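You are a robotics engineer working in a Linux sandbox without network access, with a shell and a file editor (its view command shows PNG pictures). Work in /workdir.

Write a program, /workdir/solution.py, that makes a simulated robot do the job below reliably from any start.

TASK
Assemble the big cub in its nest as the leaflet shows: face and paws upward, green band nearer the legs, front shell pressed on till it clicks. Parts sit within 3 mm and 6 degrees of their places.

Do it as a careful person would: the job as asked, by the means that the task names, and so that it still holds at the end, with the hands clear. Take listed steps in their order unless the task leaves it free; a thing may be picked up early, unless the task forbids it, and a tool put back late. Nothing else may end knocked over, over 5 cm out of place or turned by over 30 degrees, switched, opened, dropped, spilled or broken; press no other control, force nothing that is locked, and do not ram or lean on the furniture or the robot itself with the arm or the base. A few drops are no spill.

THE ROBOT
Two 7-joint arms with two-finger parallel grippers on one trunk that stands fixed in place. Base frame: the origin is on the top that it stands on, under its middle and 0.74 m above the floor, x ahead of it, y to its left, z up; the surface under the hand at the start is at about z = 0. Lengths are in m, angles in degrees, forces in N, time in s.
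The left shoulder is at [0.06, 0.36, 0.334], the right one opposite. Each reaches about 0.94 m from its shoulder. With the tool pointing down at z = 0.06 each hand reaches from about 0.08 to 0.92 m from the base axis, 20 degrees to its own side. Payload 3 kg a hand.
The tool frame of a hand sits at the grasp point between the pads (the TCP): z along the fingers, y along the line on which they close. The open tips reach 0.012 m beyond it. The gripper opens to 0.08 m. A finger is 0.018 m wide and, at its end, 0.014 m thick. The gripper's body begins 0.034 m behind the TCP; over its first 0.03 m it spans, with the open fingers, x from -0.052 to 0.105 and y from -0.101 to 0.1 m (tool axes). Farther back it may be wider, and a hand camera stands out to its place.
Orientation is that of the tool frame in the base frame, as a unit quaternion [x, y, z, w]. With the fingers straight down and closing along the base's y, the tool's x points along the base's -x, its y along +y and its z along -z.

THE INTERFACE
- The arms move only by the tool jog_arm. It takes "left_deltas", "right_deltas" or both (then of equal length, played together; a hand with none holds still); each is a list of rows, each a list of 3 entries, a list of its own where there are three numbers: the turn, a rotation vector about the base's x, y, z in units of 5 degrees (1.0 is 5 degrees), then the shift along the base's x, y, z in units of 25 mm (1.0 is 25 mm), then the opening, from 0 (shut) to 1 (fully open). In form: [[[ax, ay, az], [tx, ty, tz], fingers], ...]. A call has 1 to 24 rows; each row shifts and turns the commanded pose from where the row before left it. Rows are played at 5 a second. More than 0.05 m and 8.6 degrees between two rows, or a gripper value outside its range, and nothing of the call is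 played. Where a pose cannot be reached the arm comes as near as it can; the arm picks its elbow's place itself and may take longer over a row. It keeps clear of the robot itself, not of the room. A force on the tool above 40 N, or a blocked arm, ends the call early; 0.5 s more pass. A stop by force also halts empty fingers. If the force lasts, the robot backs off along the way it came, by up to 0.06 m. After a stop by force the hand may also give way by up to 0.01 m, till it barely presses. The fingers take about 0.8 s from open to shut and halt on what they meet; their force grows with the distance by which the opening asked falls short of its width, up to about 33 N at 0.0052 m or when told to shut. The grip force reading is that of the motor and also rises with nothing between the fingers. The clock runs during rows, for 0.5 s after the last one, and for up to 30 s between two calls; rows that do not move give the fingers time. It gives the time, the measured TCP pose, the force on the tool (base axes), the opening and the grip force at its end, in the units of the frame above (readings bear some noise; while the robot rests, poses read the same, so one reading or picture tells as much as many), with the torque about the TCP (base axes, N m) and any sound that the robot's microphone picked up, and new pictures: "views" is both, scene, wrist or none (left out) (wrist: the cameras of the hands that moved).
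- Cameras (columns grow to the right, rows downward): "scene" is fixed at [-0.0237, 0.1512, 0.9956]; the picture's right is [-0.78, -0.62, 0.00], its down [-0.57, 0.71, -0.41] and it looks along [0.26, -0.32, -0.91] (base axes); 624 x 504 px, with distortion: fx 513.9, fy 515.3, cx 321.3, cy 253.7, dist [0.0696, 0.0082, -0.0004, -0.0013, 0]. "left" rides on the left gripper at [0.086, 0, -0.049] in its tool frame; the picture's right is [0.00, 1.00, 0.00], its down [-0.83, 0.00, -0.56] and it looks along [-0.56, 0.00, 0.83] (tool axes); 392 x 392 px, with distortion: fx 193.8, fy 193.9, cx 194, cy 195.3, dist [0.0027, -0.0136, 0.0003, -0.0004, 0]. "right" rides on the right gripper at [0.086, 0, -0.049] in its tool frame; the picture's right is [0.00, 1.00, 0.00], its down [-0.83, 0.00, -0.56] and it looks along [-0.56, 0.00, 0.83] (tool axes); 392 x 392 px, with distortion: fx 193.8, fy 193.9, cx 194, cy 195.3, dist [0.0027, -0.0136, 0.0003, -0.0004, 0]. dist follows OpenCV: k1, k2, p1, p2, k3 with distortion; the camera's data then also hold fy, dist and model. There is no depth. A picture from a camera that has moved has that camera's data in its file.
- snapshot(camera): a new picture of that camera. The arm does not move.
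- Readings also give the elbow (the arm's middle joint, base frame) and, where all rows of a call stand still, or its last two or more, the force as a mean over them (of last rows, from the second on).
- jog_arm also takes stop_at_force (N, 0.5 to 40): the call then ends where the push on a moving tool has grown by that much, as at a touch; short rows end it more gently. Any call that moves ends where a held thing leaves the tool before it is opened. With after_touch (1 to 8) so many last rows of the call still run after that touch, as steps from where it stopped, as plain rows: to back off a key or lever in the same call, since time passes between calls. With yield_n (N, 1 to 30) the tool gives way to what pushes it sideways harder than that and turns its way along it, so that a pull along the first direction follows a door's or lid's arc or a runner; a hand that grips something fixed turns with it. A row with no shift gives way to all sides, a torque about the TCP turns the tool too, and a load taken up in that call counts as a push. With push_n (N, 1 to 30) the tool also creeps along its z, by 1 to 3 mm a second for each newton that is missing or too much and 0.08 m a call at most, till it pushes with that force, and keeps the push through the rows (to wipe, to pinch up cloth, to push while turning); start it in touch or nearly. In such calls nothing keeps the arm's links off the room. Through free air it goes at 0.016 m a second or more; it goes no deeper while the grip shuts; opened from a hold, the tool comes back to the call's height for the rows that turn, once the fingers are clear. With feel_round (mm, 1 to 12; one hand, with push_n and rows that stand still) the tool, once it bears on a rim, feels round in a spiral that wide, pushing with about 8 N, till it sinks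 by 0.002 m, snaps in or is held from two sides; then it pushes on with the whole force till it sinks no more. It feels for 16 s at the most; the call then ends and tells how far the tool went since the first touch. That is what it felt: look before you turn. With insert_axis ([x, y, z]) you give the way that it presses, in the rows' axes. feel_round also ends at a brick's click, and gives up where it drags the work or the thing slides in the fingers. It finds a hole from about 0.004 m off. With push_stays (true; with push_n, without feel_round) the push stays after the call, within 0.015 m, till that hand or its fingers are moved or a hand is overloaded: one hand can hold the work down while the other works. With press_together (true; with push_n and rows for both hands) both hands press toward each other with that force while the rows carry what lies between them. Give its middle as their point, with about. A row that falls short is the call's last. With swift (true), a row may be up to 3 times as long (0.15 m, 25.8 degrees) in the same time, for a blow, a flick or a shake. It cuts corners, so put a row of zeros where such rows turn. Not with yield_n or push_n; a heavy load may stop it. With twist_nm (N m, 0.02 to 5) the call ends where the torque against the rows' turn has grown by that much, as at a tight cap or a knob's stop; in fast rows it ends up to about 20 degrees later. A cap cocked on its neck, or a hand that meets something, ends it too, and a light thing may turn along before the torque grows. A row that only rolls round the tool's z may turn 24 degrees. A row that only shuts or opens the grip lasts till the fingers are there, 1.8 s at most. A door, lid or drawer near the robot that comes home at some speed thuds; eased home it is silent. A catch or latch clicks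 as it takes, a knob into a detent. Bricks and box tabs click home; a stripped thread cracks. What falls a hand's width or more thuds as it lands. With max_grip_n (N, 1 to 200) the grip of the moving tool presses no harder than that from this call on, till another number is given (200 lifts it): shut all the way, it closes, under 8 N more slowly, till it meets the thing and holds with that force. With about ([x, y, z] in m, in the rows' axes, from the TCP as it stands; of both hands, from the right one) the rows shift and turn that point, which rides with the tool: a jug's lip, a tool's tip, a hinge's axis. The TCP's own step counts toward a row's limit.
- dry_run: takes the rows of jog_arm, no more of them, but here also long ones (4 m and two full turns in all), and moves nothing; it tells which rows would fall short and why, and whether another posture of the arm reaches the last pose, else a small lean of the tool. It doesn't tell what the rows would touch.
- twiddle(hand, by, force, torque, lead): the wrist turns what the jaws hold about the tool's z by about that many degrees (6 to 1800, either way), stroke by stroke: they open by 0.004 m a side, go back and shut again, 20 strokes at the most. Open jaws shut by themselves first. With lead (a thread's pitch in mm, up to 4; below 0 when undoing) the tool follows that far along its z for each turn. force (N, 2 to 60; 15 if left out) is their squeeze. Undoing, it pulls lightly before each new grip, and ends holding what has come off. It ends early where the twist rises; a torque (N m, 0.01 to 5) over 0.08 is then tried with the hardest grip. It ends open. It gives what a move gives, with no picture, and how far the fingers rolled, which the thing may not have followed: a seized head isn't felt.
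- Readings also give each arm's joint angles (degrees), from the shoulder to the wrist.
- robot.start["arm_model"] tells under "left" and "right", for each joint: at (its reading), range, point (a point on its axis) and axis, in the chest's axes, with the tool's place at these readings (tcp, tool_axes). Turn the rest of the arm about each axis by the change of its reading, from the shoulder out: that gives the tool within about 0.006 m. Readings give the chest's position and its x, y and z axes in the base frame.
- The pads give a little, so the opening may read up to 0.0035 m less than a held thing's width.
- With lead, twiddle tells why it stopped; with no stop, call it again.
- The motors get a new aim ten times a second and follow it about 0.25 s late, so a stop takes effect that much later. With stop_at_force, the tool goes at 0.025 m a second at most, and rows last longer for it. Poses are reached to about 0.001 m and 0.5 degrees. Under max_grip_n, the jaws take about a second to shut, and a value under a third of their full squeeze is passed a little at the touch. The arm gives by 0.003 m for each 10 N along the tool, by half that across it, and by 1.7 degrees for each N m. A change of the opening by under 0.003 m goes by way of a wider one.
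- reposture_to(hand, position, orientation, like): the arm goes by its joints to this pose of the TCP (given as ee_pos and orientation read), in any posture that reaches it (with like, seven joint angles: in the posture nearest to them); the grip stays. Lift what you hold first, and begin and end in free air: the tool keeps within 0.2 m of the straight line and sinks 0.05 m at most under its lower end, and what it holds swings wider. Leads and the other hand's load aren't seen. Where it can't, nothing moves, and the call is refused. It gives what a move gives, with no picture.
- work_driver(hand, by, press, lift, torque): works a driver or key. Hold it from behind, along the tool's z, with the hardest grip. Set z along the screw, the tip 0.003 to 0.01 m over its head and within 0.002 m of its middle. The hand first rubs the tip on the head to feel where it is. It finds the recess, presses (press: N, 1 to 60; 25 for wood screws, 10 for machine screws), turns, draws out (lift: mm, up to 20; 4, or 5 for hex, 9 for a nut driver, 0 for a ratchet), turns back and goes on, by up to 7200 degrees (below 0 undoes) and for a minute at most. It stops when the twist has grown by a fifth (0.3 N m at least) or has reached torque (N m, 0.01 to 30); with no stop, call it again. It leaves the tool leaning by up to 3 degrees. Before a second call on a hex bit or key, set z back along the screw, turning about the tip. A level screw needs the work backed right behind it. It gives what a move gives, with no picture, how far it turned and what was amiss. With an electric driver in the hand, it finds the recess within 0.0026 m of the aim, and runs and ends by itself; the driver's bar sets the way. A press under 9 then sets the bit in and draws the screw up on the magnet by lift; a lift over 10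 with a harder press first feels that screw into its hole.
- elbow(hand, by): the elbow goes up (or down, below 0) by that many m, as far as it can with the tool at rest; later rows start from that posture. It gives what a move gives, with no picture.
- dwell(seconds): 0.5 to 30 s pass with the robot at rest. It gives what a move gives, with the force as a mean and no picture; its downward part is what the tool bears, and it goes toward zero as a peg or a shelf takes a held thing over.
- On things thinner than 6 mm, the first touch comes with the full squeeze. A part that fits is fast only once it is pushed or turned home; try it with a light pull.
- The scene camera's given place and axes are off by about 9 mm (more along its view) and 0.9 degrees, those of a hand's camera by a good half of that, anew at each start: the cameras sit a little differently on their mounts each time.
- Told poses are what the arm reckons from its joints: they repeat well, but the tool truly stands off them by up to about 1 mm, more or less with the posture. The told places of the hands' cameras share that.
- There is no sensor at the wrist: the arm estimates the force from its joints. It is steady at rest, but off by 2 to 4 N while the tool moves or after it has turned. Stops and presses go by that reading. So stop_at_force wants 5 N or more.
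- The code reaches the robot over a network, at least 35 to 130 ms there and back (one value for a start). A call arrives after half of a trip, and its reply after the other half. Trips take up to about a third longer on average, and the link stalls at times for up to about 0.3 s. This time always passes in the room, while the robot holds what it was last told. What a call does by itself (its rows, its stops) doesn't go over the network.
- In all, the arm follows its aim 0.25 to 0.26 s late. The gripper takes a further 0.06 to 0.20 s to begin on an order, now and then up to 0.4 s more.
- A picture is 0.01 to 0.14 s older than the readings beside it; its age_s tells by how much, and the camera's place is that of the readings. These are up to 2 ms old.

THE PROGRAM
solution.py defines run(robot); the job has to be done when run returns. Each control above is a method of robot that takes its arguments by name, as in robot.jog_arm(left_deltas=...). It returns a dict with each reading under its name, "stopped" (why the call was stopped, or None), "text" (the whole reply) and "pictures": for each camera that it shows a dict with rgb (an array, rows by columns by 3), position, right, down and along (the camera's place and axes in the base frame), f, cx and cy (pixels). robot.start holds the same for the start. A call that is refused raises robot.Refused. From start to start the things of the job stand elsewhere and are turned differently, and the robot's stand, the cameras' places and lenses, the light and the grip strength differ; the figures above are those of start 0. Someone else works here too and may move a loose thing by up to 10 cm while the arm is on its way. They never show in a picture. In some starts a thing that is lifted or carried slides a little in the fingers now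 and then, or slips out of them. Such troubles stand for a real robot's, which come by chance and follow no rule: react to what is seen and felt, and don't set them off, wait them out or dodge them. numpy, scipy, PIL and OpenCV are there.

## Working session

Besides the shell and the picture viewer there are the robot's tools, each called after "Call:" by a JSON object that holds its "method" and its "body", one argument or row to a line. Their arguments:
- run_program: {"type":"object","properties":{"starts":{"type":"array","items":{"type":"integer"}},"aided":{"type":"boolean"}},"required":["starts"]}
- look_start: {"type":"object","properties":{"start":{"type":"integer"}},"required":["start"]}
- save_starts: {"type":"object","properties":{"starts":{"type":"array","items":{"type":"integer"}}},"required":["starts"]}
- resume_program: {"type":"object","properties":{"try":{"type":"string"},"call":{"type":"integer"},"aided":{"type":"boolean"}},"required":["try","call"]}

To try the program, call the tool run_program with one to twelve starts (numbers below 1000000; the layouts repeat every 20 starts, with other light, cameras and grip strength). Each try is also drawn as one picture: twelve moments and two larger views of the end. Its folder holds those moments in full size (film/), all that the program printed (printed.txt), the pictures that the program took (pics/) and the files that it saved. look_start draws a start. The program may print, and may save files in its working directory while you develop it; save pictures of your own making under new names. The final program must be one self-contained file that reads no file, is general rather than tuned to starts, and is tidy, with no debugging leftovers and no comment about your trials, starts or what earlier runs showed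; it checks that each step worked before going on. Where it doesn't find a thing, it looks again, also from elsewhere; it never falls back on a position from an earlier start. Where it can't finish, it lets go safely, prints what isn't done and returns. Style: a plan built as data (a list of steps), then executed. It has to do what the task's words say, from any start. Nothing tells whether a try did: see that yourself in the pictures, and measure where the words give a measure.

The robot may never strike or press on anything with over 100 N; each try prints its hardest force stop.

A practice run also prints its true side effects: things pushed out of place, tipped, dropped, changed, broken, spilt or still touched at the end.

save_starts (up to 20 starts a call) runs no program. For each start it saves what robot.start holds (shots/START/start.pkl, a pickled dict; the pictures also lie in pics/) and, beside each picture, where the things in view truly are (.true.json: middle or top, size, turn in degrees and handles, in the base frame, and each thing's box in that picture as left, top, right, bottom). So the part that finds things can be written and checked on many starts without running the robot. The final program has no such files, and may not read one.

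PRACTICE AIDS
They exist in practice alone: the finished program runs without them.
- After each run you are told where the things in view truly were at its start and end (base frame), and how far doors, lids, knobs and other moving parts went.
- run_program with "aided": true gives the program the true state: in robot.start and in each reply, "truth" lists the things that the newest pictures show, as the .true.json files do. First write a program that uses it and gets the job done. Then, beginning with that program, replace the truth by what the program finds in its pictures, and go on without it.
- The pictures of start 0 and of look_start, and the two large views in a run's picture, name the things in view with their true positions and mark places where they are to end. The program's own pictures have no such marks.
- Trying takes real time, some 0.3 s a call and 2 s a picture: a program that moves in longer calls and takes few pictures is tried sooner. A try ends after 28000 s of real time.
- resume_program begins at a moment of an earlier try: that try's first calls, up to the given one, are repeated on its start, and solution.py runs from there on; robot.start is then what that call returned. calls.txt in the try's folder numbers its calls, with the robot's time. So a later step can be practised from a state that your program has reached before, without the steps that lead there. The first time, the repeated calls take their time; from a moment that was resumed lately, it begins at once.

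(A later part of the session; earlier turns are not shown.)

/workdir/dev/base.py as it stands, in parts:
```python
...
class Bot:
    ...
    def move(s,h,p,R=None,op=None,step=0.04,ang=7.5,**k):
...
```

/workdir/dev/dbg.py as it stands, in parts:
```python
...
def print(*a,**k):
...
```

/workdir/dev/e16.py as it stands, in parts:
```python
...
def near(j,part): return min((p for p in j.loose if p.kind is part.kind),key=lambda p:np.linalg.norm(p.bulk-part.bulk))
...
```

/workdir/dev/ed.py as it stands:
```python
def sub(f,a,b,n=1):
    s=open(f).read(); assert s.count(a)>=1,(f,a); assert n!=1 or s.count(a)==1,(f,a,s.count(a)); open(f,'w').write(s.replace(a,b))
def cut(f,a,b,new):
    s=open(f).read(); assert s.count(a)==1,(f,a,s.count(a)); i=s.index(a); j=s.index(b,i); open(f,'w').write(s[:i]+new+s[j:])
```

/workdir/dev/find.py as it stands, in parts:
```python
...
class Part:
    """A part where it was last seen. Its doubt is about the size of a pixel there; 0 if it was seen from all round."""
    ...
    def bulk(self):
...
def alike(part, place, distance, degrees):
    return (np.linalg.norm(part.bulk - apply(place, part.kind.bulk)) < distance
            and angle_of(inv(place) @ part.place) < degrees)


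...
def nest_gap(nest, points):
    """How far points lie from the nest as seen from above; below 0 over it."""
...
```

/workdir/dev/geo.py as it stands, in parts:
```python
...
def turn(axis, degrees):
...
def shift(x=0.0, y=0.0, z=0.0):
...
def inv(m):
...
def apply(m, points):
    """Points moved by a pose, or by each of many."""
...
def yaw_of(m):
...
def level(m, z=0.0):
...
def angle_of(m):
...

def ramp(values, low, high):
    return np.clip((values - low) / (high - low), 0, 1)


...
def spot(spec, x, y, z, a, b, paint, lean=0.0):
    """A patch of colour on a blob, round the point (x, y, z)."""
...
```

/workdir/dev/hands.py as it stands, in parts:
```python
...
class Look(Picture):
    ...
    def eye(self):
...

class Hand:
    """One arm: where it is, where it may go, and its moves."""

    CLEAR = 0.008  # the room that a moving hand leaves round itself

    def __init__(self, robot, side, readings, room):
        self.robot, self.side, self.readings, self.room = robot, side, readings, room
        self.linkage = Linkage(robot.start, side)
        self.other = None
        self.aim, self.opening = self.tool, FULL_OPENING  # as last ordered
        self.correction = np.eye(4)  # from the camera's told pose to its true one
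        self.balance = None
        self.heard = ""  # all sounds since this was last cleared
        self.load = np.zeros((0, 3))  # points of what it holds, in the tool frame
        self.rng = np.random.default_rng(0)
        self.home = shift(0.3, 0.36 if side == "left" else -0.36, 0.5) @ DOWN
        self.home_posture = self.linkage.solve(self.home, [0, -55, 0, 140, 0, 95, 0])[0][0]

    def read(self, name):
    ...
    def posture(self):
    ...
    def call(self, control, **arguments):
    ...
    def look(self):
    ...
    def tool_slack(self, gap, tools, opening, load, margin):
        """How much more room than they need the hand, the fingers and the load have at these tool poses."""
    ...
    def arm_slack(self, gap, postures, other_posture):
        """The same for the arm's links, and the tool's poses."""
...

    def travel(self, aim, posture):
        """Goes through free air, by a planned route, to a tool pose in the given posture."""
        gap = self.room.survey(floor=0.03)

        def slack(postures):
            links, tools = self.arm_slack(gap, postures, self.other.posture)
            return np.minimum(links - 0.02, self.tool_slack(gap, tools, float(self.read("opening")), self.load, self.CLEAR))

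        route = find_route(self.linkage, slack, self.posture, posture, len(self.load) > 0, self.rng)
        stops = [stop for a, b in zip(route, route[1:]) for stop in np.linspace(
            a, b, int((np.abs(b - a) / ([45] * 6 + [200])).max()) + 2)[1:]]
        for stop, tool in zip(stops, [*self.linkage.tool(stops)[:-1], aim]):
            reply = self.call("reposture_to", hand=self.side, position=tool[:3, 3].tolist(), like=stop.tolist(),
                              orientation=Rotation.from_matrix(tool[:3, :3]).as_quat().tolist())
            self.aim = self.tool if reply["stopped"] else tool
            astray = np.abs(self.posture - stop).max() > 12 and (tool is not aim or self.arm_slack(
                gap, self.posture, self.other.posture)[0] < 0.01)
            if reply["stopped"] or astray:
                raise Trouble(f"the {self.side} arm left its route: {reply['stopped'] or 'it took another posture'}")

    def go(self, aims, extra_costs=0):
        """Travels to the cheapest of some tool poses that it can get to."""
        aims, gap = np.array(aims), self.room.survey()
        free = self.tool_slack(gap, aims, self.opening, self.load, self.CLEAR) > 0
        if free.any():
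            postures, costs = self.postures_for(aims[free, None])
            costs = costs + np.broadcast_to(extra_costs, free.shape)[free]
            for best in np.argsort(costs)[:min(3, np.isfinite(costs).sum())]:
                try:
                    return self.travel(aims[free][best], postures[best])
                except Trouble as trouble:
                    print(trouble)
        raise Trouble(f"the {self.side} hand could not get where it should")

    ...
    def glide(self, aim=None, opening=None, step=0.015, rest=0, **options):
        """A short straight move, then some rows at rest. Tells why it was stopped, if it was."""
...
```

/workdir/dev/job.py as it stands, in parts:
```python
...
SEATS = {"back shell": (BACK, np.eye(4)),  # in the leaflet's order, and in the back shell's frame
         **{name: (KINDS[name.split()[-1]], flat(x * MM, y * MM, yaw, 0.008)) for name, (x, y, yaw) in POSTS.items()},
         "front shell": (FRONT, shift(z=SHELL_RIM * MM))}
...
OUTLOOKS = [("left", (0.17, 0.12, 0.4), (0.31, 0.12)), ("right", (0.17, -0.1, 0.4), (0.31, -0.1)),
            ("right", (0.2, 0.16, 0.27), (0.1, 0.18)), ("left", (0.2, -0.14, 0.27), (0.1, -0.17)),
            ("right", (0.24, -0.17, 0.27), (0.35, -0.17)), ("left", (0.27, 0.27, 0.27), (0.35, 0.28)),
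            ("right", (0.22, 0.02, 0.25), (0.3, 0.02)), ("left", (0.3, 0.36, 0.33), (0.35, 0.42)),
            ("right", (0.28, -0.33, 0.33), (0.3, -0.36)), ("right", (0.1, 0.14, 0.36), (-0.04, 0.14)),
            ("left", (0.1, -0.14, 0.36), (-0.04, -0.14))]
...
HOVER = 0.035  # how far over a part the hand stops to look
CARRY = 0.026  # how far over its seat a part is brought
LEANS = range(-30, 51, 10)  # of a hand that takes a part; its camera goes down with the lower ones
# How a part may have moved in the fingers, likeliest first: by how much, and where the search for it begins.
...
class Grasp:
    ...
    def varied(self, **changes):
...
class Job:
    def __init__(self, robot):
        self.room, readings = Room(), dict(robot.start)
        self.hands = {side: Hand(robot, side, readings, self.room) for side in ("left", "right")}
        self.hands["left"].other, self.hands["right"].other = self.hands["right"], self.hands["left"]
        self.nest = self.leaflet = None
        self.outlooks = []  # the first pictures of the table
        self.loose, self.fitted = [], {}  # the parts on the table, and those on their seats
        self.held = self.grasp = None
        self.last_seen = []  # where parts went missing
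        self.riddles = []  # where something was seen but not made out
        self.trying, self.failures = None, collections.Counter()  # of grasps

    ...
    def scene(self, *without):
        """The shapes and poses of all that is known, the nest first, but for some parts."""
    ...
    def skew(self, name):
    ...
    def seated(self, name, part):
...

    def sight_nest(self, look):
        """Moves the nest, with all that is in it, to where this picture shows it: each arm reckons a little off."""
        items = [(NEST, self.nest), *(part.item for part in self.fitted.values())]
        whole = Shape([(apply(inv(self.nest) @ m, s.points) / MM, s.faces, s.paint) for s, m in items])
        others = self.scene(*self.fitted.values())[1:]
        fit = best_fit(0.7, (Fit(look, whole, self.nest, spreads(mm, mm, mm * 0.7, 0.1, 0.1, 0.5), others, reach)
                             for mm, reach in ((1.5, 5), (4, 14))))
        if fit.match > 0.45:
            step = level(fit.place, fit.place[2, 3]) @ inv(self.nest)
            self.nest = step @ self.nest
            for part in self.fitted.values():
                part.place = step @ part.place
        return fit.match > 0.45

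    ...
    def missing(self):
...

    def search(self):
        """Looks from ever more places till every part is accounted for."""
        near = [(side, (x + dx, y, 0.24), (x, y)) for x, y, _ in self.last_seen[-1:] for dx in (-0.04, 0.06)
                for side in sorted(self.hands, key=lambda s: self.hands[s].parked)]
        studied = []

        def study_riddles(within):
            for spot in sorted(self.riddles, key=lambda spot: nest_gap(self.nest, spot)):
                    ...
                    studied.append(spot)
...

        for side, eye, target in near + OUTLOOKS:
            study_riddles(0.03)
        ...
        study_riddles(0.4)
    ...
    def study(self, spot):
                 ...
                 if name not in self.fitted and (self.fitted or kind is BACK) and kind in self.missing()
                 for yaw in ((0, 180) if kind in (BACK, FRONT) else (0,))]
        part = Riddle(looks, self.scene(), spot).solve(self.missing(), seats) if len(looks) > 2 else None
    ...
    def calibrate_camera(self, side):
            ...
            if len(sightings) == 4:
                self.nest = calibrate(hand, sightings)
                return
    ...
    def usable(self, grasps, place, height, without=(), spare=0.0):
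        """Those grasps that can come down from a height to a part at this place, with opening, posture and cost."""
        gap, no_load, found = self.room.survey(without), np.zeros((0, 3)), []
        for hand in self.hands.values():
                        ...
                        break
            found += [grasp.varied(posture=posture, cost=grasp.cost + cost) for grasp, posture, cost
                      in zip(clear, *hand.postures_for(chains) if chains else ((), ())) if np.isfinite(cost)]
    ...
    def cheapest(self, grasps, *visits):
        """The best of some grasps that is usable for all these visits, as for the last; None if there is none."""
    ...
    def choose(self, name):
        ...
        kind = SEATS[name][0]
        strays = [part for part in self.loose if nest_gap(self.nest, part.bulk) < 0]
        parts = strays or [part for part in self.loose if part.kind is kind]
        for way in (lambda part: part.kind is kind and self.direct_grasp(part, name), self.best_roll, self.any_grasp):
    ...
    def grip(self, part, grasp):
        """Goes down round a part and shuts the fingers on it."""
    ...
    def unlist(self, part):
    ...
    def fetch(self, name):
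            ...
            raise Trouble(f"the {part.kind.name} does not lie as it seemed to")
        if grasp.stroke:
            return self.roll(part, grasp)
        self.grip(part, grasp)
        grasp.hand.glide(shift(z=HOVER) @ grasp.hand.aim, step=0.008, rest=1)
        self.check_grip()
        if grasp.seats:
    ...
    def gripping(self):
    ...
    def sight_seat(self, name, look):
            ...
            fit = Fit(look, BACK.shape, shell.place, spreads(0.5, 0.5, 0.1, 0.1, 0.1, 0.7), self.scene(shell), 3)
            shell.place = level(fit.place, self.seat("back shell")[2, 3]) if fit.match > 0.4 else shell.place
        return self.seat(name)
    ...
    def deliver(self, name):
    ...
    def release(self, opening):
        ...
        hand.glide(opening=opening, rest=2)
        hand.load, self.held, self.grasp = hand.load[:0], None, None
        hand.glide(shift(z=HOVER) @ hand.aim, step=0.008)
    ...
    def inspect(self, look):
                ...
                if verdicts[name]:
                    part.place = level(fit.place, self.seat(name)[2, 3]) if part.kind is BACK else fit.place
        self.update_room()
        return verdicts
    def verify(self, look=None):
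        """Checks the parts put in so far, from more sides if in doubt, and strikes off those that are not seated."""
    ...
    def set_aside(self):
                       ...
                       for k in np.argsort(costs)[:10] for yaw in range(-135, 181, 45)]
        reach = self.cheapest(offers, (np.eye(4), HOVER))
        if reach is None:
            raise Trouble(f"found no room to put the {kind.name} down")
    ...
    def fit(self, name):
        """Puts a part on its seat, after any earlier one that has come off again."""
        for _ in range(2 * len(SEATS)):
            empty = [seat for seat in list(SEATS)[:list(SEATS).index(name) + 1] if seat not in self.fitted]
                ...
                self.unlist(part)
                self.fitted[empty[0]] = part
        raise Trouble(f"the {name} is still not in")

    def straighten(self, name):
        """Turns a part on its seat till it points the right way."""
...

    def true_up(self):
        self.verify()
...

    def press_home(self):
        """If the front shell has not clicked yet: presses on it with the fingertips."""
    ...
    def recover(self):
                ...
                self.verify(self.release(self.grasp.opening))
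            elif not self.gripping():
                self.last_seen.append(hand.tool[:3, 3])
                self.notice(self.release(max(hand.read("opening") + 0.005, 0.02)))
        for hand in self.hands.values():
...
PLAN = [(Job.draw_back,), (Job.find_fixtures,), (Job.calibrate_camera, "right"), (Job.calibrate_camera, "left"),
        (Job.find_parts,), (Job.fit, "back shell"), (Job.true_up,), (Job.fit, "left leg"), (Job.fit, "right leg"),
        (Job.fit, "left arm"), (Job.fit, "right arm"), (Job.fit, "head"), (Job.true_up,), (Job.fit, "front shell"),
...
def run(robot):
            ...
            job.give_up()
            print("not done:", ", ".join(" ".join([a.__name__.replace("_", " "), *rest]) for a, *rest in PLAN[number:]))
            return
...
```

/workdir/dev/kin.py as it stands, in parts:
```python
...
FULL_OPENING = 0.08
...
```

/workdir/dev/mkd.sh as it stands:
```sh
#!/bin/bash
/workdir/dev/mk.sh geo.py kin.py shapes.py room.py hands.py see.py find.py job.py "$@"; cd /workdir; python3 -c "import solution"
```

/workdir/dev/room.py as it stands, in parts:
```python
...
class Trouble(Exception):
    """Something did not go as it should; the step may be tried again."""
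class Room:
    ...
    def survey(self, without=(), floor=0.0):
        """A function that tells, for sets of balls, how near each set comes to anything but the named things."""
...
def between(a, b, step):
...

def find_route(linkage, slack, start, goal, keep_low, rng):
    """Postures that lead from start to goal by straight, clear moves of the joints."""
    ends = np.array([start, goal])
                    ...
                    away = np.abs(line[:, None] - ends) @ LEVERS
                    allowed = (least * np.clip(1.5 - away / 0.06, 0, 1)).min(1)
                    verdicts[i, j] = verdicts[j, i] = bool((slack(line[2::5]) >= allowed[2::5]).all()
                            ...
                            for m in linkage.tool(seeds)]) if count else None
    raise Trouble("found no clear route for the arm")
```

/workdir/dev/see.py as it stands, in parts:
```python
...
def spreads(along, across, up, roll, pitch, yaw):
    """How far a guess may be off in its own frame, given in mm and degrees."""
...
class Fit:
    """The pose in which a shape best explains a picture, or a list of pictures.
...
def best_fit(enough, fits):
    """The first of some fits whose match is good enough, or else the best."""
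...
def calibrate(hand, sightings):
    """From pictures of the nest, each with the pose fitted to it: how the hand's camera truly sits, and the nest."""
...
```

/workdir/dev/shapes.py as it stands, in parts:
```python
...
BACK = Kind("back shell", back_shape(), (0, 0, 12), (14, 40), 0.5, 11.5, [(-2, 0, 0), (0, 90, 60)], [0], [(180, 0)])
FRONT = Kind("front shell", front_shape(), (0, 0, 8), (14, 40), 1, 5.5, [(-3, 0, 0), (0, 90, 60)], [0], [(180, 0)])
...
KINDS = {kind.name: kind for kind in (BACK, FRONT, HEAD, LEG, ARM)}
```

View /workdir/runs/026_start16/film.png

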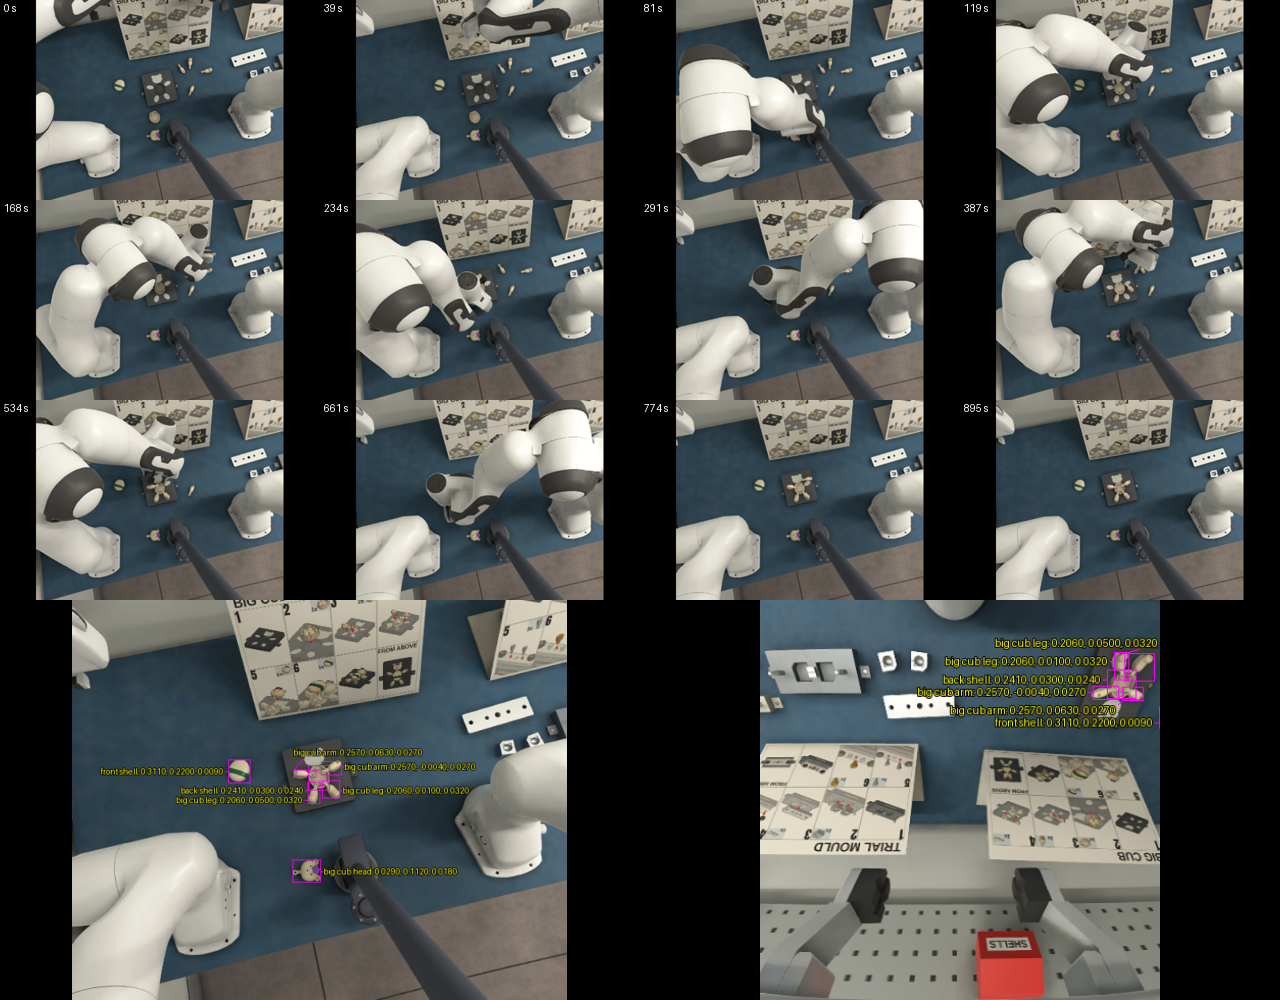

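```bash
cd /workdir/dev; python3 t22.py 2>&1 | tail -30; python3 - <<'E'
import pickle,numpy as np
L=pickle.load(open('/workdir/dev/lay.pkl','rb'))
import sys; sys.path.insert(0,'.')
from job import *
for n in range(20):
    nest,lf,parts=L[n]
    print(n,(nest[:2,3]*1000).round(),round(yaw_of(nest)),[(k,(Part(KINDS[k],m).bulk[:2]*1000).round().tolist(),round(yaw_of(m))) for k,m in parts if Part(KINDS[k],m).bulk[0]<0.1])
E
```

```text
2156 mast3 5 6 7 feet root fore z
0 [21.  8. 32. -5. 49. 32. 90. 60.] [25.  8. 32. -5. 49. 33. 90. 60.]
0.2 [ 36.  14.  40.   5.  53.  36. 103.  61.] [ 48.  18.  47.   6.  56.  41. 113.  67.]
1 [ 54.  22.  82.  15.  62.  56. 142.  72.] [ 57.  31.  93.  25.  69.  70. 143.  82.]
3 [ 62.  39. 106.  34.  75.  92. 143.  85.] [ 68.  45. 121.  52.  87. 109. 143.  91.]
[ -32.  -93.  -99.   41. -158.  -20. -198.] [156.  73.  91. 172. 129. 121. 116.]
r [69, 34, 1, 87, -1, 59, -188] [ 68. 106. 359. 346. 141. 328. 174. 272.] [ 68. 106. 359. 346. 141. 364. 203. 272.]
l [134, 12, -80, 163, -103, -15, 38] [137. 135. 104.  25. 146.  86. 162. 134.] [137. 135. 113.  72. 146.  86. 162. 138.]
l [76, 30, 10, 117, 30, 71, 7] [ 60.  31. 163.  45.  62. 289. 176. 113.] [ 60.  31. 163.  45.  82. 298. 193. 113.]
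l [23, 20, 66, 139, -32, 36, -99] [151.  30.  64.  43.  87. 235. 200. 128.] [179.  30.  64.  64. 109. 235. 202. 204.]
r [-18, 47, 80, 168, 151, 4, -36] [276. 117. 149.  33.  84.   4. 178.  85.] [361. 117. 157.  40.  84.   4. 178. 117.]
l [48, 28, 31, 131, -85, 17, -28] [ 92.  86.  37.  43.  47. 290. 181. 109.] [122. 102.  51.  43.  48. 308. 194. 109.]
l [67, 32, 24, 129, -49, 17, 49] [ 69.  24.  75.  21.  71. 288. 180. 100.] [ 69.  24.  75.  21.  71. 324. 180. 100.]
l [63, 33, 30, 126, -34, 29, 36] [ 75.  27.  91.  23.  63. 171. 177. 107.] [ 75.  27. 111.  37.  63. 331. 186. 107.]
l [72, 25, 13, 135, -43, 21, 99] [ 83.  36.  66.  34.  63. 304. 177. 102.] [ 83.  36.  66.  36.  63. 304. 181. 102.]
l [78, 25, 8, 135, -9, 21, 109] [ 77.  22.  99.  15.  53. 292. 177. 103.] [ 77.  22.  99.  15.  60. 292. 184. 103.]
l [-20, 10, 58, 171, -64, 9, -127] [192. 204. 160.  66. 150.  71. 187. 110.] [240. 246. 179.  79. 150.  71. 188. 114.]
l [-53, 16, 90, 171, -62, 18, -131] [204. 202. 173.  75. 151.  53. 194. 110.] [290. 247. 185.  89. 162.  56. 194. 136.]
l [112, 4, 3, 163, 131, -4, -114] [173.  33.  68.  28.  72.  48. 175. 128.] [173.  62.  70.  37.  72.  72. 175. 128.]
l [112, 8, -1, 163, 126, 1, -133] [155.  33.  70.  22.  83.  48. 180. 108.] [155.  52.  70.  31.  83.  83. 180. 108.]
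0 [289. -19.] 0 []
1 [241.  30.] 0 []
2 [291. -20.] 0 []
3 [290.  30.] 0 []
4 [240.  31.] 0 []
5 [238.  31.] 0 [('arm', [85.0, -23.0], 105)]
6 [239.  31.] 0 [('arm', [98.0, 169.0], 56)]
7 [290.  80.] 0 []
8 [291. -19.] 0 [('arm', [93.0, -242.0], -108)]
9 [290.  82.] 0 []
10 [291. -20.] 0 []
11 [290.  80.] 0 []
12 [288. 134.] 0 []
13 [237.  79.] 0 []
14 [287.  42.] 0 []
15 [137. -20.] 0 [('arm', [-1.0, -185.0], 94), ('head', [15.0, 123.0], 17)]
16 [246.  33.] 0 [('head', [28.0, 104.0], -98)]
17 [232.  26.] 0 [('head', [100.0, 223.0], -9)]
18 [242.  24.] 0 [('back shell', [98.0, 152.0], 12)]
19 [296.  68.] 0 []
```

```bash
cd /workdir/dev; cp job.py job_v5a.py; cp hands.py hands_v5a.py; cp room.py room_v5a.py; python3 - <<'E'
from ed import *
sub('room.py','''def find_route(linkage, slack, start, goal, keep_low, rng):
    """Postures that lead from start to goal by straight, clear moves of the joints."""''',
'''def find_route(linkage, slack, start, goal, ease, keep_low, rng):
    """Postures that lead from start to goal by straight, clear moves of the joints; None if none are found.

    Within ease of either end, the route may be as tight as that end is."""''')
sub('room.py','1.5 - away / 0.06','1.5 - away / ease')
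sub('room.py','''    raise Trouble("found no clear route for the arm")\n''','''    return None\n''')
cut('hands.py','    def travel(self, aim, posture):','    def go(self',
'''    def route(self, gap, goal):
        """The postures to stop in on a clear way to the given one: with room to spare, or else a tighter way."""
        opening = float(self.read("opening"))
        for spare, ease in ((0.02, 0.06), (0.005, 0.2)):
            def slack(postures):
                links, tools = self.arm_slack(gap, postures, self.other.posture)
                return np.minimum(links - spare, self.tool_slack(gap, tools, opening, self.load, self.CLEAR))

            route = find_route(self.linkage, slack, self.posture, goal, ease, len(self.load) > 0, self.rng)
            if route is not None:
                return [stop for a, b in zip(route, route[1:])
                        for stop in np.linspace(a, b, int((np.abs(b - a) / ([45] * 6 + [200])).max()) + 2)[1:]]
        raise Trouble(f"found no clear route for the {self.side} arm")

    def reposture(self, gap, aim, posture):
        """One leg of a route. If the robot won't go it by its joints, the tool is jogged along the same way."""
        try:
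            stopped = self.call("reposture_to", hand=self.side, position=aim[:3, 3].tolist(), like=posture.tolist(),
                                orientation=Rotation.from_matrix(aim[:3, :3]).as_quat().tolist())["stopped"]
        except Trouble:
            way = [*self.linkage.tool(between(self.posture, posture, 0.05))[1:-1], aim]
            stopped = any(self.glide(tool, step=0.02, rest=1) or not near(self.tool, tool, 0.01, 5)
                          or self.arm_slack(gap, self.posture, self.other.posture)[0] < -0.01 for tool in way)
        self.aim = self.tool if stopped else aim
        if stopped:
            raise Trouble(f"the {self.side} arm was stopped on its route")

    def travel(self, aim, posture):
        """Goes through free air, by a planned route, to a tool pose in about the given posture."""
        gap = self.room.survey(floor=0.03)
        for _ in range(4):
            stops = self.route(gap, posture)
            for stop, tool in zip(stops, [*self.linkage.tool(stops)[:-1], aim]):
                self.reposture(gap, tool, stop)
                astray = np.abs(self.posture - stop).max() > 12
                if tool is aim and not (astray and self.arm_slack(gap, self.posture, self.other.posture)[0] < 0.005):
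                    return
                if astray:
                    break
        raise Trouble(f"the {self.side} arm does not keep to its route")

''')
sub('geo.py','''def ramp(values''','''def near(a, b, distance, degrees):
    return np.linalg.norm(a[:3, 3] - b[:3, 3]) < distance and angle_of(inv(a) @ b) < degrees


def ramp(values''')
sub('find.py','''    return (np.linalg.norm(part.bulk - apply(place, part.kind.bulk)) < distance
            and angle_of(inv(place) @ part.place) < degrees)''','''    return near(part.place @ shift(*part.kind.bulk), place @ shift(*part.kind.bulk), distance, degrees)''')

# job
sub('job.py','''        self.nest = self.leaflet = None
''','''        self.nest = self.leaflet = None
        self.nest_for = {}  # where each hand found the nest: each arm reckons a little off
''')
sub('job.py','''        self.trying, self.failures''','''        self.shaken = False  # whether the parts put in may have been knocked since they were last checked
        self.trying, self.failures''')
sub('job.py','''to where this picture shows it: each arm reckons a little off."""''','''to where this picture shows it."""''')
cut('job.py','''        others = self.scene(*self.fitted.values())[1:]''','''        if fit.match > 0.45:
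            step''','''        others, usual = self.scene(*self.fitted.values())[1:], self.nest_for[look.hand]
        fit = best_fit(0.7, (Fit(look, whole, usual, spreads(mm, mm, mm * 0.7, 0.1, 0.1, 0.5), others, reach, nudge=nudge)
                             for mm, reach, nudge in ((1.5, 5, inv(usual) @ self.nest), (1.5, 5, np.eye(4)),
                                                      (4, 14, np.eye(4)))))
''')
sub('job.py','self.nest = calibrate(hand, sightings)','self.nest = self.nest_for[hand] = calibrate(hand, sightings)')
sub('job.py','''        near = [(side''','''        close = [(side''')
sub('job.py','in near + OUTLOOKS','in close + OUTLOOKS')
sub('job.py','''                if self.missing() and nest_gap(self.nest, spot) < within and spot[0] < self.leaflet[0, 3] + 0.02 \\
                        and len(studied) < 5 and all(np.linalg.norm(spot - other) > 0.035 for other in taken):''',
'''                likely = nest_gap(self.nest, spot) < within and -0.03 < spot[0] < self.leaflet[0, 3] + 0.02
                if self.missing() and likely and len(studied) < 5 and cKDTree([*taken, (0, 0, 0)]).query(spot)[0] > 0.035:''')
sub('job.py','''for yaw in ((0, 180) if kind in (BACK, FRONT) else (0,))]''','''for yaw in {BACK: (0, 15, -15, 180), FRONT: (0, 180)}.get(kind, (0,))]''')
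sub('job.py','''                    part.place = level(fit.place, self.seat(name)[2, 3]) if part.kind is BACK else fit.place
''','''                    part.place = self.settled(name, fit.place)
''')
sub('job.py','''    def sight_nest(self''','''    def settled(self, name, place):
        """Where a part is that seems to be at this place on its seat: a post lets it turn, but not move."""
        kind, seat = SEATS[name][0], self.seat(name)
        if kind in (BACK, FRONT):
            return level(place, seat[2, 3]) if kind is BACK else seat
        x, y, _ = apply(inv(seat) @ place, kind.bulk)
        return seat @ turn("z", np.degrees(np.arctan2(y, x)))

    def sight_nest(self''')
sub('job.py','''shell.place = level(fit.place, self.seat("back shell")[2, 3]) if''','''shell.place = self.settled("back shell", fit.place) if''')
sub('job.py','''                self.fitted[empty[0]] = part
''','''                self.fitted[empty[0]], part.place = part, self.settled(empty[0], part.place)
                self.shaken = True
''')
cut('job.py','''        gap, no_load, found = self.room.survey(without)''','''            found += [grasp.varied(posture''','''        gap, aside, found = self.room.survey(without), self.room.survey(without, floor=-1), []
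        for hand in self.hands.values():
            chains, clear = [], []
            for grasp in (g for g in grasps if g.hand is hand):
                chain, ways = np.array([shift(z=h) @ place @ grasp.frame for h in (height, 0)]), []
                for play, cost in PLAYS:
                    opening = min(grasp.width + play, FULL_OPENING)
                    if hand.tool_slack(gap, chain, opening, NO_LOAD, spare).min() > 0:
                        lack = -hand.tool_slack(aside, chain, opening, NO_LOAD, 0.0025).min() if without else 0
                        ways.append(grasp.varied(opening=opening, cost=grasp.cost + cost + 50000 * max(lack, 0)))
                clear += [min(ways, key=lambda way: way.cost)] if ways else []
                chains += [chain] if ways else []
''')
sub('job.py','''LEANS = range''','''PLAYS = [(0.014, 0), (0.009, 15), (0.005, 40)]  # how much wider than a part the fingers may open, with a cost
LEANS = range''')
sub('hands.py','''self.load = np.zeros((0, 3))  #''','''self.load = NO_LOAD  #''')
sub('hands.py','''class Hand:''','''NO_LOAD = np.zeros((0, 3))


class Hand:''')
sub('job.py','hand.load[:0], None, None','NO_LOAD, None, None')
sub('job.py','''        strays = [part for part in self.loose if nest_gap(self.nest, part.bulk) < 0]
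        parts = strays or [part''','''        parts = self.strays() or [part''')
sub('job.py','''    def search(self):''','''    def strays(self):
        return [part for part in self.loose if nest_gap(self.nest, part.bulk) < 0]

    def search(self):''')
sub('job.py','''        if grasp.stroke:
            return self.roll''','''        self.shaken |= part in self.strays()
        if grasp.stroke:
            return self.roll''')
sub('job.py','''        reach = self.cheapest(offers, (np.eye(4), HOVER))
''','''        reach, self.shaken = self.cheapest(offers, (np.eye(4), HOVER)), True
''')
sub('job.py','''            elif not self.gripping():
''','''            elif not self.gripping():
                self.shaken = True
''')
cut('job.py','''        for _ in range(2 * len(SEATS)):''','''        raise Trouble(f"the {name} is still not in")''','''        for _ in range(3 * len(SEATS)):
            empty = next((seat for seat in list(SEATS)[:list(SEATS).index(name) + 1] if seat not in self.fitted), None)
            if empty is None:
                return
            if self.held is not None:
                self.deliver(empty)
                continue
            self.search()
            part = next((part for part in self.loose if self.seated(empty, part)), None)
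            if part is not None:
                self.unlist(part)
                self.fitted[empty], part.place = part, self.settled(empty, part.place)
            elif self.shaken and not self.strays():
                self.shaken = False
                self.true_up(5)
            else:
                self.fetch(empty)
''')
cut('job.py','''    def true_up(self):''','''    def press_home''','''    def true_up(self, degrees):
        """Checks the parts put in so far, and straightens those that are turned by more than so much."""
        self.verify()
        for name, _ in itertools.product(list(SEATS)[:-1], range(2)):
            if name in self.fitted and abs(self.skew(name)) > (2.5 if name == "back shell" else degrees):
                print(f"the {name} is turned by {self.skew(name):.1f} degrees")
                self.straighten(name)

''')
sub('job.py','(Job.true_up,)','(Job.true_up, 3)',n=3)
sub('job.py','''" ".join([a.__name__.replace("_", " "), *rest])''','''" ".join([a.__name__.replace("_", " "), *map(str, rest)])''')
E
python3 t10.py 14 15 16 17 18 8 2>&1 | tail
```

```text
14: bs r0,90,0,0 73 | la r30,-20,0,-10 65 ASIDE [ 394 -111] | right arm NONE [] |  9
15: bs r-2,0,180,-10 77 | ll l30,0,0,-20 98 | rl l30,0,180,30 217 | la l30,0,0,0 81 | ra l30,0,180,-10 136 | hh r33,0,0,30 113 |  5
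16: hh l33,0,0,-10 87 |  7
17: ra l30,40,0,-10 168 ASIDE [121  27] | hh l33,-40,0,50 192 ASIDE [ 99 222] |  13
18: bs r0,90,0,0 111 |  9
8: ra l20,0,0,-30 101 ASIDE [  93 -242] |  10
```

```bash
cd /workdir/dev; python3 - <<'E'
from ed import *
sub('job.py','(Job.true_up, 3)','(Job.true_up,)',n=3)
sub('job.py','def true_up(self, degrees):','def true_up(self, degrees=3):')
sub('job.py','*map(str, rest)])','*rest])')
sub('job.py','''        self.unlist(part)
        self.held, self.grasp = part, grasp
''','''        if part in self.loose:
            self.unlist(part)
        self.held, self.grasp = part, grasp
''')
sub('job.py','''            self.grip(part, grasp)
            self.fitted[name] = part
''','''            self.grip(part, grasp)
''')
E
./mkd.sh dbg.py
```

```text
(no output)
```

Call:
{"method": "run_program", "body": {
  "starts": [8,14,15,16,17,18],
  "aided": true
}}

```text
start 8: the program ran to its end; ended at 514 s after 303 calls; force stops 0; side effects: none; picture: runs/027_start8/film.png
truly, at the start (base frame, m): back shell middle [0.259, 0.142, 0.014], turned -59.0 degrees; big cub arm middle [0.096, -0.234, 0.009], turned 162.0 degrees; big cub arm middle [0.291, -0.291, 0.009], turned -109.0 degrees; big cub leg middle [0.216, -0.154, 0.014], turned -113.0 degrees; big cub leg middle [0.403, -0.269, 0.014], turned 136.0 degrees; big cub head middle [0.175, 0.012, 0.018], turned 156.0 degrees; front shell middle [0.357, 0.162, 0.009], turned -110.0 degrees; big cub leaflet middle [0.532, 0.054, 0.133], turned -97.0 degrees; top plate middle [0.345, -0.495, 0.007], turned -87.0 degrees; cavity insert middle [0.255, -0.487, 0.011], turned -96.0 degrees; cavity insert middle [0.255, -0.555, 0.011], turned -82.0 degrees
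truly, at the end (base frame, m): back shell middle [0.291, -0.02, 0.024], turned -90.0 degrees; big cub arm middle [0.307, -0.053, 0.027], turned -161.0 degrees; big cub arm middle [0.307, 0.013, 0.027], turned -21.0 degrees; big cub leg middle [0.256, 0.0, 0.032], turned 61.0 degrees; big cub leg middle [0.257, -0.04, 0.032], turned 120.0 degrees; big cub head middle [0.336, -0.02, 0.036], turned -90.0 degrees; front shell middle [0.291, -0.02, 0.039], turned -90.0 degrees
set aside arm 2 | the cub is assembled | yaws -0 1 -0 -0 -1 -0 -0 cpu 164

start 14: the program ran to its end; ended at 570 s after 332 calls; force stops 0; side effects: none; picture: runs/027_start14/film.png
truly, at the start (base frame, m): back shell middle [0.195, 0.129, 0.014], turned -65.0 degrees; big cub arm middle [0.393, -0.12, 0.009], turned -11.0 degrees; big cub leg middle [0.256, -0.132, 0.014], turned -73.0 degrees; big cub leg middle [0.322, -0.226, 0.014], turned 0.0 degrees; big cub head middle [0.367, 0.327, 0.018], turned -141.0 degrees; front shell middle [0.383, 0.171, 0.009], turned -122.0 degrees; big cub leaflet middle [0.561, 0.01, 0.133], turned -94.0 degrees; top plate middle [0.345, -0.445, 0.007], turned -87.0 degrees
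truly, at the end (base frame, m): back shell middle [0.29, 0.031, 0.024], turned -91.0 degrees; big cub arm middle [0.306, 0.064, 0.027], turned -21.0 degrees; big cub arm middle [0.306, -0.003, 0.027], turned -161.0 degrees; big cub leg middle [0.256, 0.052, 0.032], turned 59.0 degrees; big cub leg middle [0.255, 0.011, 0.032], turned 119.0 degrees; big cub head middle [0.335, 0.03, 0.036], turned -91.0 degrees; front shell middle [0.29, 0.031, 0.039], turned -91.0 degrees
the back shell is not as it was last seen | set aside arm 2 | the left leg is turned by 3.8 degrees | the head is turned by -4.0 degrees | the cub is assembled | yaws -1 -0 -1 0 -1 0 -1 cpu 191

start 15: the program ran to its end; ended at 1246 s after 728 calls; force stops 1, the hardest at 40 N; side effects: none; picture: runs/027_start15/film.png
truly, at the start (base frame, m): back shell middle [0.112, 0.13, 0.014], turned -72.0 degrees; big cub arm middle [0.2, -0.213, 0.009], turned 172.0 degrees; big cub arm middle [0.0, -0.194, 0.009], turned 4.0 degrees; big cub leg middle [0.107, -0.171, 0.014], turned -170.0 degrees; big cub leg middle [0.246, -0.279, 0.014], turned 165.0 degrees; big cub head middle [0.007, 0.121, 0.018], turned -73.0 degrees; big cub leaflet middle [0.402, -0.082, 0.133], turned -85.0 degrees; top plate middle [0.195, -0.495, 0.007], turned -87.0 degrees
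truly, at the end (base frame, m): back shell middle [0.141, -0.02, 0.024], turned -89.0 degrees; big cub arm middle [0.156, -0.054, 0.027], turned -162.0 degrees; big cub arm middle [0.156, 0.013, 0.027], turned -20.0 degrees; big cub leg middle [0.105, -0.001, 0.032], turned 61.0 degrees; big cub leg middle [0.105, -0.041, 0.032], turned 119.0 degrees; big cub head middle [0.185, -0.02, 0.036], turned -90.0 degrees; front shell middle [0.141, -0.02, 0.039], turned -89.0 degrees
 between the fingers | set aside leg 0 | the leg is not in the fingers | studied [('leg', [151.0, -127.0, 12.0], 122)] | set aside leg 122 | the left arm was stopped on its route | the arm is not in the fingers | set aside arm 111 | studied [('arm', [196.0, -187.0, 10.0], 50)] | the arm does not lie as it seemed to | the left leg is off its seat | the head is off its seat | the left arm is off its seat | the right leg is off its seat | the front shell is off its seat | the right arm is off its seat | the left leg is off its seat | the head is off its seat | the left arm is off its seat | the right leg is off its seat | the front shell is off its seat | the right arm is off its seat | the left leg is turned by 3.8 degrees | the left leg is turned by 3.8 degrees | the right leg is turned by -4.1 degrees | the right leg is turned by -4.1 degrees | the cub is assembled | yaws 0 4 -4 -2 0 0 0 cpu 340

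start 16: the program ran to its end; ended at 526 s after 323 calls; force stops 0; side effects: none; picture: runs/027_start16/film.png
truly, at the start (base frame, m): back shell middle [0.112, 0.085, 0.014], turned -79.0 degrees; big cub arm middle [0.198, -0.12, 0.009], turned -126.0 degrees; big cub arm middle [0.321, -0.102, 0.009], turned 108.0 degrees; big cub leg middle [0.335, -0.151, 0.014], turned -108.0 degrees; big cub leg middle [0.278, -0.221, 0.014], turned 177.0 degrees; big cub head middle [0.029, 0.112, 0.018], turned 172.0 degrees; front shell middle [0.311, 0.22, 0.009], turned -121.0 degrees; big cub leaflet middle [0.515, -0.071, 0.133], turned -93.0 degrees; top plate middle [0.295, -0.445, 0.007], turned -87.0 degrees; cavity insert middle [0.205, -0.437, 0.011], turned -96.0 degrees
truly, at the end (base frame, m): back shell middle [0.24, 0.03, 0.024], turned -91.0 degrees; big cub arm middle [0.255, -0.003, 0.027], turned -162.0 degrees; big cub arm middle [0.257, 0.064, 0.027], turned -21.0 degrees; big cub leg middle [0.206, 0.051, 0.032], turned 62.0 degrees; big cub leg middle [0.206, 0.011, 0.032], turned 121.0 degrees; big cub head middle [0.285, 0.03, 0.036], turned -91.0 degrees; front shell middle [0.24, 0.03, 0.039], turned -91.0 degrees
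the back shell is not as it was last seen | studied [('arm', [313.0, -106.0, 9.0], 3)] | the arm does not lie as it seemed to | the cub is assembled | yaws -1 0 -1 -0 -2 -1 -1 cpu 163

start 17: the program ran to its end; ended at 780 s after 439 calls; force stops 0; side effects: none; picture: runs/027_start17/film.png
truly, at the start (base frame, m): back shell middle [0.246, 0.207, 0.014], turned -62.0 degrees; big cub arm middle [0.125, 0.019, 0.009], turned 20.0 degrees; big cub arm middle [0.183, -0.24, 0.009], turned 159.0 degrees; big cub leg middle [0.275, -0.085, 0.014], turned -117.0 degrees; big cub leg middle [0.329, -0.183, 0.014], turned -79.0 degrees; big cub head middle [0.092, 0.224, 0.018], turned -99.0 degrees; front shell middle [0.339, 0.163, 0.009], turned -53.0 degrees; big cub leaflet middle [0.528, -0.046, 0.133], turned -100.0 degrees
truly, at the end (base frame, m): back shell middle [0.24, 0.031, 0.024], turned -89.0 degrees; big cub arm middle [0.257, -0.003, 0.027], turned -159.0 degrees; big cub arm middle [0.256, 0.064, 0.027], turned -19.0 degrees; big cub leg middle [0.205, 0.05, 0.032], turned 62.0 degrees; big cub leg middle [0.206, 0.011, 0.032], turned 120.0 degrees; big cub head middle [0.286, 0.031, 0.036], turned -89.0 degrees; front shell middle [0.24, 0.031, 0.039], turned -89.0 degrees
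cannot see how the back shell sits in the fingers | set aside back shell 0 | set aside arm 1 | set aside head 0 | heard thud | the left arm was stopped on its route | studied [('head', [346.0, 299.0, 18.0], 158)] | the head does not lie as it seemed to | set aside head 158 | the right leg is turned by -4.1 degrees | the head is turned by 5.6 degrees | the cub is assembled | yaws 0 2 -1 1 1 1 0 cpu 236

start 18: the program ran to its end; ended at 579 s after 346 calls; force stops 0; side effects: none; picture: runs/027_start18/film.png
truly, at the start (base frame, m): back shell middle [0.098, 0.152, 0.014], turned -78.0 degrees; big cub arm middle [0.353, -0.052, 0.009], turned -154.0 degrees; big cub arm middle [0.345, -0.143, 0.009], turned 161.0 degrees; big cub leg middle [0.274, -0.113, 0.014], turned 11.0 degrees; big cub leg middle [0.192, -0.195, 0.014], turned -65.0 degrees; big cub head middle [0.428, 0.296, 0.018], turned -102.0 degrees; front shell middle [0.356, 0.178, 0.009], turned -86.0 degrees; big cub leaflet middle [0.53, 0.021, 0.133], turned -88.0 degrees
truly, at the end (base frame, m): back shell middle [0.239, 0.03, 0.024], turned -91.0 degrees; big cub arm middle [0.257, 0.063, 0.027], turned -21.0 degrees; big cub arm middle [0.255, -0.004, 0.027], turned -161.0 degrees; big cub leg middle [0.206, 0.051, 0.032], turned 58.0 degrees; big cub leg middle [0.205, 0.01, 0.032], turned 120.0 degrees; big cub head middle [0.285, 0.029, 0.036], turned -91.0 degrees; front shell middle [0.239, 0.03, 0.039], turned -91.0 degrees
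the right leg is turned by -3.9 degrees | the right leg is turned by -4.0 degrees | the cub is assembled | yaws -1 -2 0 -1 -1 -1 -1 cpu 189
```

```bash
cd /workdir; grep -n "##\|REFUSED\|=== choose\|force" runs/027_start15/out.txt | sed 's/  */ /g' | cut -c1-220; echo; grep -n "##\|REFUSED\|=== choose\|thud" runs/027_start17/out.txt | sed 's/  */ /g' | cut -c1-200
```

```text
58: 77.4 c55 === choose back shell [112.6 129.6 0. ] [18. 0. 0.] ('left', 'back shell', -2, 0, 180, -10) 72 0.0638 
177: 164.0 c93 === choose left leg [ 253.4 -259.8 0. ] [-105.6 0. 0. ] ('left', 'leg', 30, 0, 0, -20) 90 0.0337 
188: 179.9 c100 ## the leg is not between the fingers
190: 181.8 c101 === choose left leg [ 251.5 -258.8 0. ] [-105. 0. 0.] ('left', 'leg', 36, 0, 0, -20) 143 0.0337 
201: 191.8 c108 ## the leg is not between the fingers
203: 194.1 c109 === choose left leg [ 251.7 -259. 0. ] [-105. 0. 0.] ('right', 'leg', 30, 0, 0, -20) 160 0.0337 
224: 225.3 c126 ## the leg is not between the fingers
226: 227.2 c127 === choose left leg [ 251.8 -259.6 0. ] [-104.8 0. 0. ] ('left', 'leg', 30, 0, 0, -20) 164 0.0337 
247: 260.7 c144 ## the leg is not between the fingers
249: 262.6 c145 === choose left leg [ 104.8 -150.6 0. ] [-78.9 0. 0. ] ('left', 'leg', 30, 0, 180, 30) 183 0.0337 
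292: 296.2 c166 ## cannot see how the leg sits in the fingers
294: 301.9 c167 ## set aside leg 0
295: 301.9 c168 REFUSED left [74, 14, 3, 147, 29, 44, 20] [72, 36, 5, 105, -3, 69, 2] [0, -57, 0, 139, 0, 97, 0]
330: 341.5 c200 === choose left leg [ 198.2 -180. -0. ] [107.5 0. 0. ] ('left', 'leg', 36, 0, 0, -30) 139 0.0337 
342: 362.6 c208 ## the leg is not between the fingers
344: 364.6 c209 === choose left leg [ 197.7 -180.1 -0. ] [107.7 0. 0. ] ('right', 'leg', 36, 0, 0, -20) 168 0.0337 
483: 436.4 c248 === choose right leg [ 251.8 -258.6 -0. ] [-104.9 0. 0. ] ('left', 'leg', 24, 0, 0, -10) 24 0.0337 ASIDE
502: 464.1 c263 ## set aside leg 0
521: 485.8 c278 === choose right leg [ 198. -119.5 -0. ] [-105.2 0. 0. ] ('right', 'leg', 30, 0, 180, 30) 164 0.0337 
542: 513.8 c295 ## the leg is not in the fingers
577: 545.0 c314 ## studied [('leg', [151.0, -127.0, 12.0], 122)]
584: 558.1 c317 === choose right leg [ 176.3 -106.6 11.8] [-155.4 -9.7 -122.7] ('left', 'leg', 43, 20, 0, 10) 159 0.0387 ASIDE
605: 586.1 c332 ## set aside leg 122
626: 608.2 c347 === choose right leg [ 190.1 -116.6 8.6] [-115.2 -6. -99. ] ('left', 'leg', 'roll', -99, 0) 3 0.014 ASIDE
645: 633.3 c361 === choose right leg [ 182.6 -114.1 0. ] [-117.3 0. 0. ] ('right', 'leg', 30, 0, 180, 30) 232 0.0337 
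703: 683.1 c394 === choose left arm [ 203.1 -192.2 0. ] [-97.9 0. 0. ] ('left', 'arm', 30, 0, 0, 0) 81 0.0308 
737: 712.2 c409 ## the left arm was stopped on its route
753: 727.3 c418 === choose left arm [ 4.1 -215.6 -0. ] [95.7 0. 0. ] ('left', 'arm', 30, 0, 180, -10) 179 0.0308 
756: 733.8 c421 REFUSED left [61, 16, 17, 142, 0, 28, 45] [62, 26, 24, 133, -25, 25, 43] [0, -57, 0, 139, 0, 97, 0]
765: 742.8 c430 REFUSED left [61, 26, 25, 133, -26, 26, 44] [67, 32, 24, 129, -49, 17, 49] [0, -57, 0, 139, 0, 97, 0]
784: 760.2 c443 ## the arm is not in the fingers
803: 777.8 c455 === choose left arm [ 1.5 -214.9 0. ] [94.1 0. 0. ] ('left', 'arm', 35, 0, 180, 0) 198 0.0308 
806: 785.0 c458 REFUSED left [59, -5, -4, 157, 0, 28, 76] [63, 34, 30, 126, -35, 29, 35] [0, -57, 0, 139, 0, 97, 0]
915: 845.9 c508 === choose right arm [ 184.9 -181.1 12.1] [-173. 0. 111.] ('left', 'arm', 30, 0, 0, -10) 27 0.0325 ASIDE
931: 865.2 c518 ## set aside arm 111
954: 887.1 c533 === choose right arm [ 213.7 -161.5 12.1] [-126.3 0. 111. ] ('left', 'arm', 'roll', 111, 0) 4 0.014 ASIDE
970: 910.9 c546 jog l roll [ 196.1 -187.7 30.8] [-126.3 0. 0. ] F [0.5 2.1 1.1] op 0.0 stopped in row 8 (left hand): the force on the tool passed its limit at 40 N (the readings are from after the stop); the commanded po
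976: 914.2 c549 === choose right arm [ 207.9 -158.8 12.1] [-127.3 0. -111. ] ('left', 'arm', 'roll', -111, 0) 0 0.014 ASIDE
1071: 942.0 c565 REFUSED left [75, 21, 1, 114, -1, 45, 29] [75, 38, 0, 91, 3, 70, 2] [0, -57, 0, 139, 0, 97, 0]
1109: 956.6 c579 ## studied [('arm', [196.0, -187.0, 10.0], 50)]
1110: 956.6 c579 ## the arm does not lie as it seemed to
1111: 956.6 c579 === choose right arm [ 220.2 -168.5 1.6] [-129.3 -5.4 49.9] ('left', 'arm', 'roll', 50, 0) 4 0.014 ASIDE
1113: 969.4 c581 REFUSED left [73, 55, 0, 68, 6, 96, -25] [75, 41, 0, 96, 3, 62, -39] [0, -57, 0, 139, 0, 97, 0]
1143: 999.0 c606 === choose right arm [ 221.6 -169.1 -0. ] [-129. 0. 0.] ('left', 'arm', 30, 0, 0, 10) 25 0.0308 
1223:1045.7 c634 === choose head [-15.9 111.1 0. ] [17.6 0. 0. ] ('right', 'head', 33, 0, 0, 30) 115 0.0612 
1344:1125.6 c673 === choose front shell [213.1 147.8 -0. ] [69.5 0. 0. ] ('right', 'front shell', -3, 0, 180, 0) 39 0.0637 
1452:1201.4 c714 ## the left leg is off its seat
1453:1201.4 c714 ## the head is off its seat
1454:1201.4 c714 ## the left arm is off its seat
1455:1201.4 c714 ## the right leg is off its seat
1456:1201.4 c714 ## the front shell is off its seat
1457:1201.4 c714 ## the right arm is off its seat
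1541:1232.7 c725 ## the left leg is off its seat
1542:1232.7 c725 ## the head is off its seat
1543:1232.7 c725 ## the left arm is off its seat
1544:1232.7 c725 ## the right leg is off its seat
1545:1232.7 c725 ## the front shell is off its seat
1546:1232.7 c725 ## the right arm is off its seat
1547:1232.7 c725 ## the left leg is turned by 3.8 degrees
1548:1232.7 c725 ## the left leg is turned by 3.8 degrees
1549:1232.7 c725 ## the right leg is turned by -4.1 degrees
1550:1232.7 c725 ## the right leg is turned by -4.1 degrees
1554:1245.9 c728 ## the cub is assembled

50: 66.3 c47 === choose back shell [246.8 205. 0. ] [29. 0. 0.] ('right', 'back shell', -2, 0, 0, 0) 6 0.0638 
101: 101.8 c64 ## cannot see how the back shell sits in the fingers
103: 107.2 c65 ## set aside back shell 0
114: 120.0 c74 === choose back shell [278.2 240.1 0. ] [-2.6 0. 0. ] ('right', 'back shell', -2, 0, 180, 0) 5 0.0638 
180: 172.6 c104 === choose left leg [256.8 -76.3 0. ] [-27.1 0. 0. ] ('left', 'leg', 30, 0, 0, 0) 8 0.0337 
265: 223.7 c136 === choose right leg [ 309.4 -188.9 0. ] [11.8 0. 0. ] ('left', 'leg', 30, 0, 0, 0) 4 0.0337 
347: 274.5 c166 === choose left arm [ 192.5 -220.9 -0. ] [-111.2 0. 0. ] ('left', 'arm', 30, 0, 0, -20) 50 0.0308 
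431: 321.2 c194 === choose right arm [133.1 -2.4 -0. ] [109.2 0. 0. ] ('left', 'arm', 30, 40, 0, -10) 164 0.042 ASIDE
447: 344.1 c206 ## set aside arm 1
468: 366.5 c221 === choose right arm [ 217.8 -163.8 0. ] [155. 0. 0.] ('left', 'arm', 30, 0, 0, 0) 4 0.0308 
559: 414.8 c248 === choose head [ 67.5 225.3 0. ] [-8.4 0. 0. ] ('left', 'head', 33, -40, 0, 50) 172 0.0683 ASIDE
573: 432.5 c258 ## set aside head 0
574: 435.9 c259 rep l travel [283.4 244.5 138.4] [-3.6 49.8 -0.2] F [0.4 2.2 1.4] op 0.0237 [ 23 3 -4 150 12 76 7] stopped (left hand): the held thing left the tool; the commanded pose is now the meas
575: 435.9 c259 ## the left arm was stopped on its route
619: 500.7 c288 === choose head [369.5 324.7 23. ] [-120.6 -15. 150. ] ('left', 'head', 33, 90, 0, -30) 532 0.0795 ASIDE
789: 540.8 c309 ## studied [('head', [346.0, 299.0, 18.0], 158)]
790: 540.8 c309 ## the head does not lie as it seemed to
791: 540.8 c309 === choose head [362.5 318.2 43.7] [-132.1 21.5 -179.9] ('left', 'head', 33, 0, 0, -30) 561 0.0612 ASIDE
807: 566.1 c319 ## set aside head 158
834: 594.1 c339 === choose head [272.2 230.1 0. ] [47.1 0. 0. ] ('right', 'head', 33, 0, 0, 0) 6 0.0612 
964: 664.9 c375 === choose front shell [339.5 163.2 0. ] [36.4 0. 0. ] ('right', 'front shell', -3, 0, 0, 0) 2 0.0637 
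1031: 713.7 c408 ## the right leg is turned by -4.1 degrees
1077: 742.8 c422 ## the head is turned by 5.6 degrees
1108: 780.2 c439 ## the cub is assembled
```

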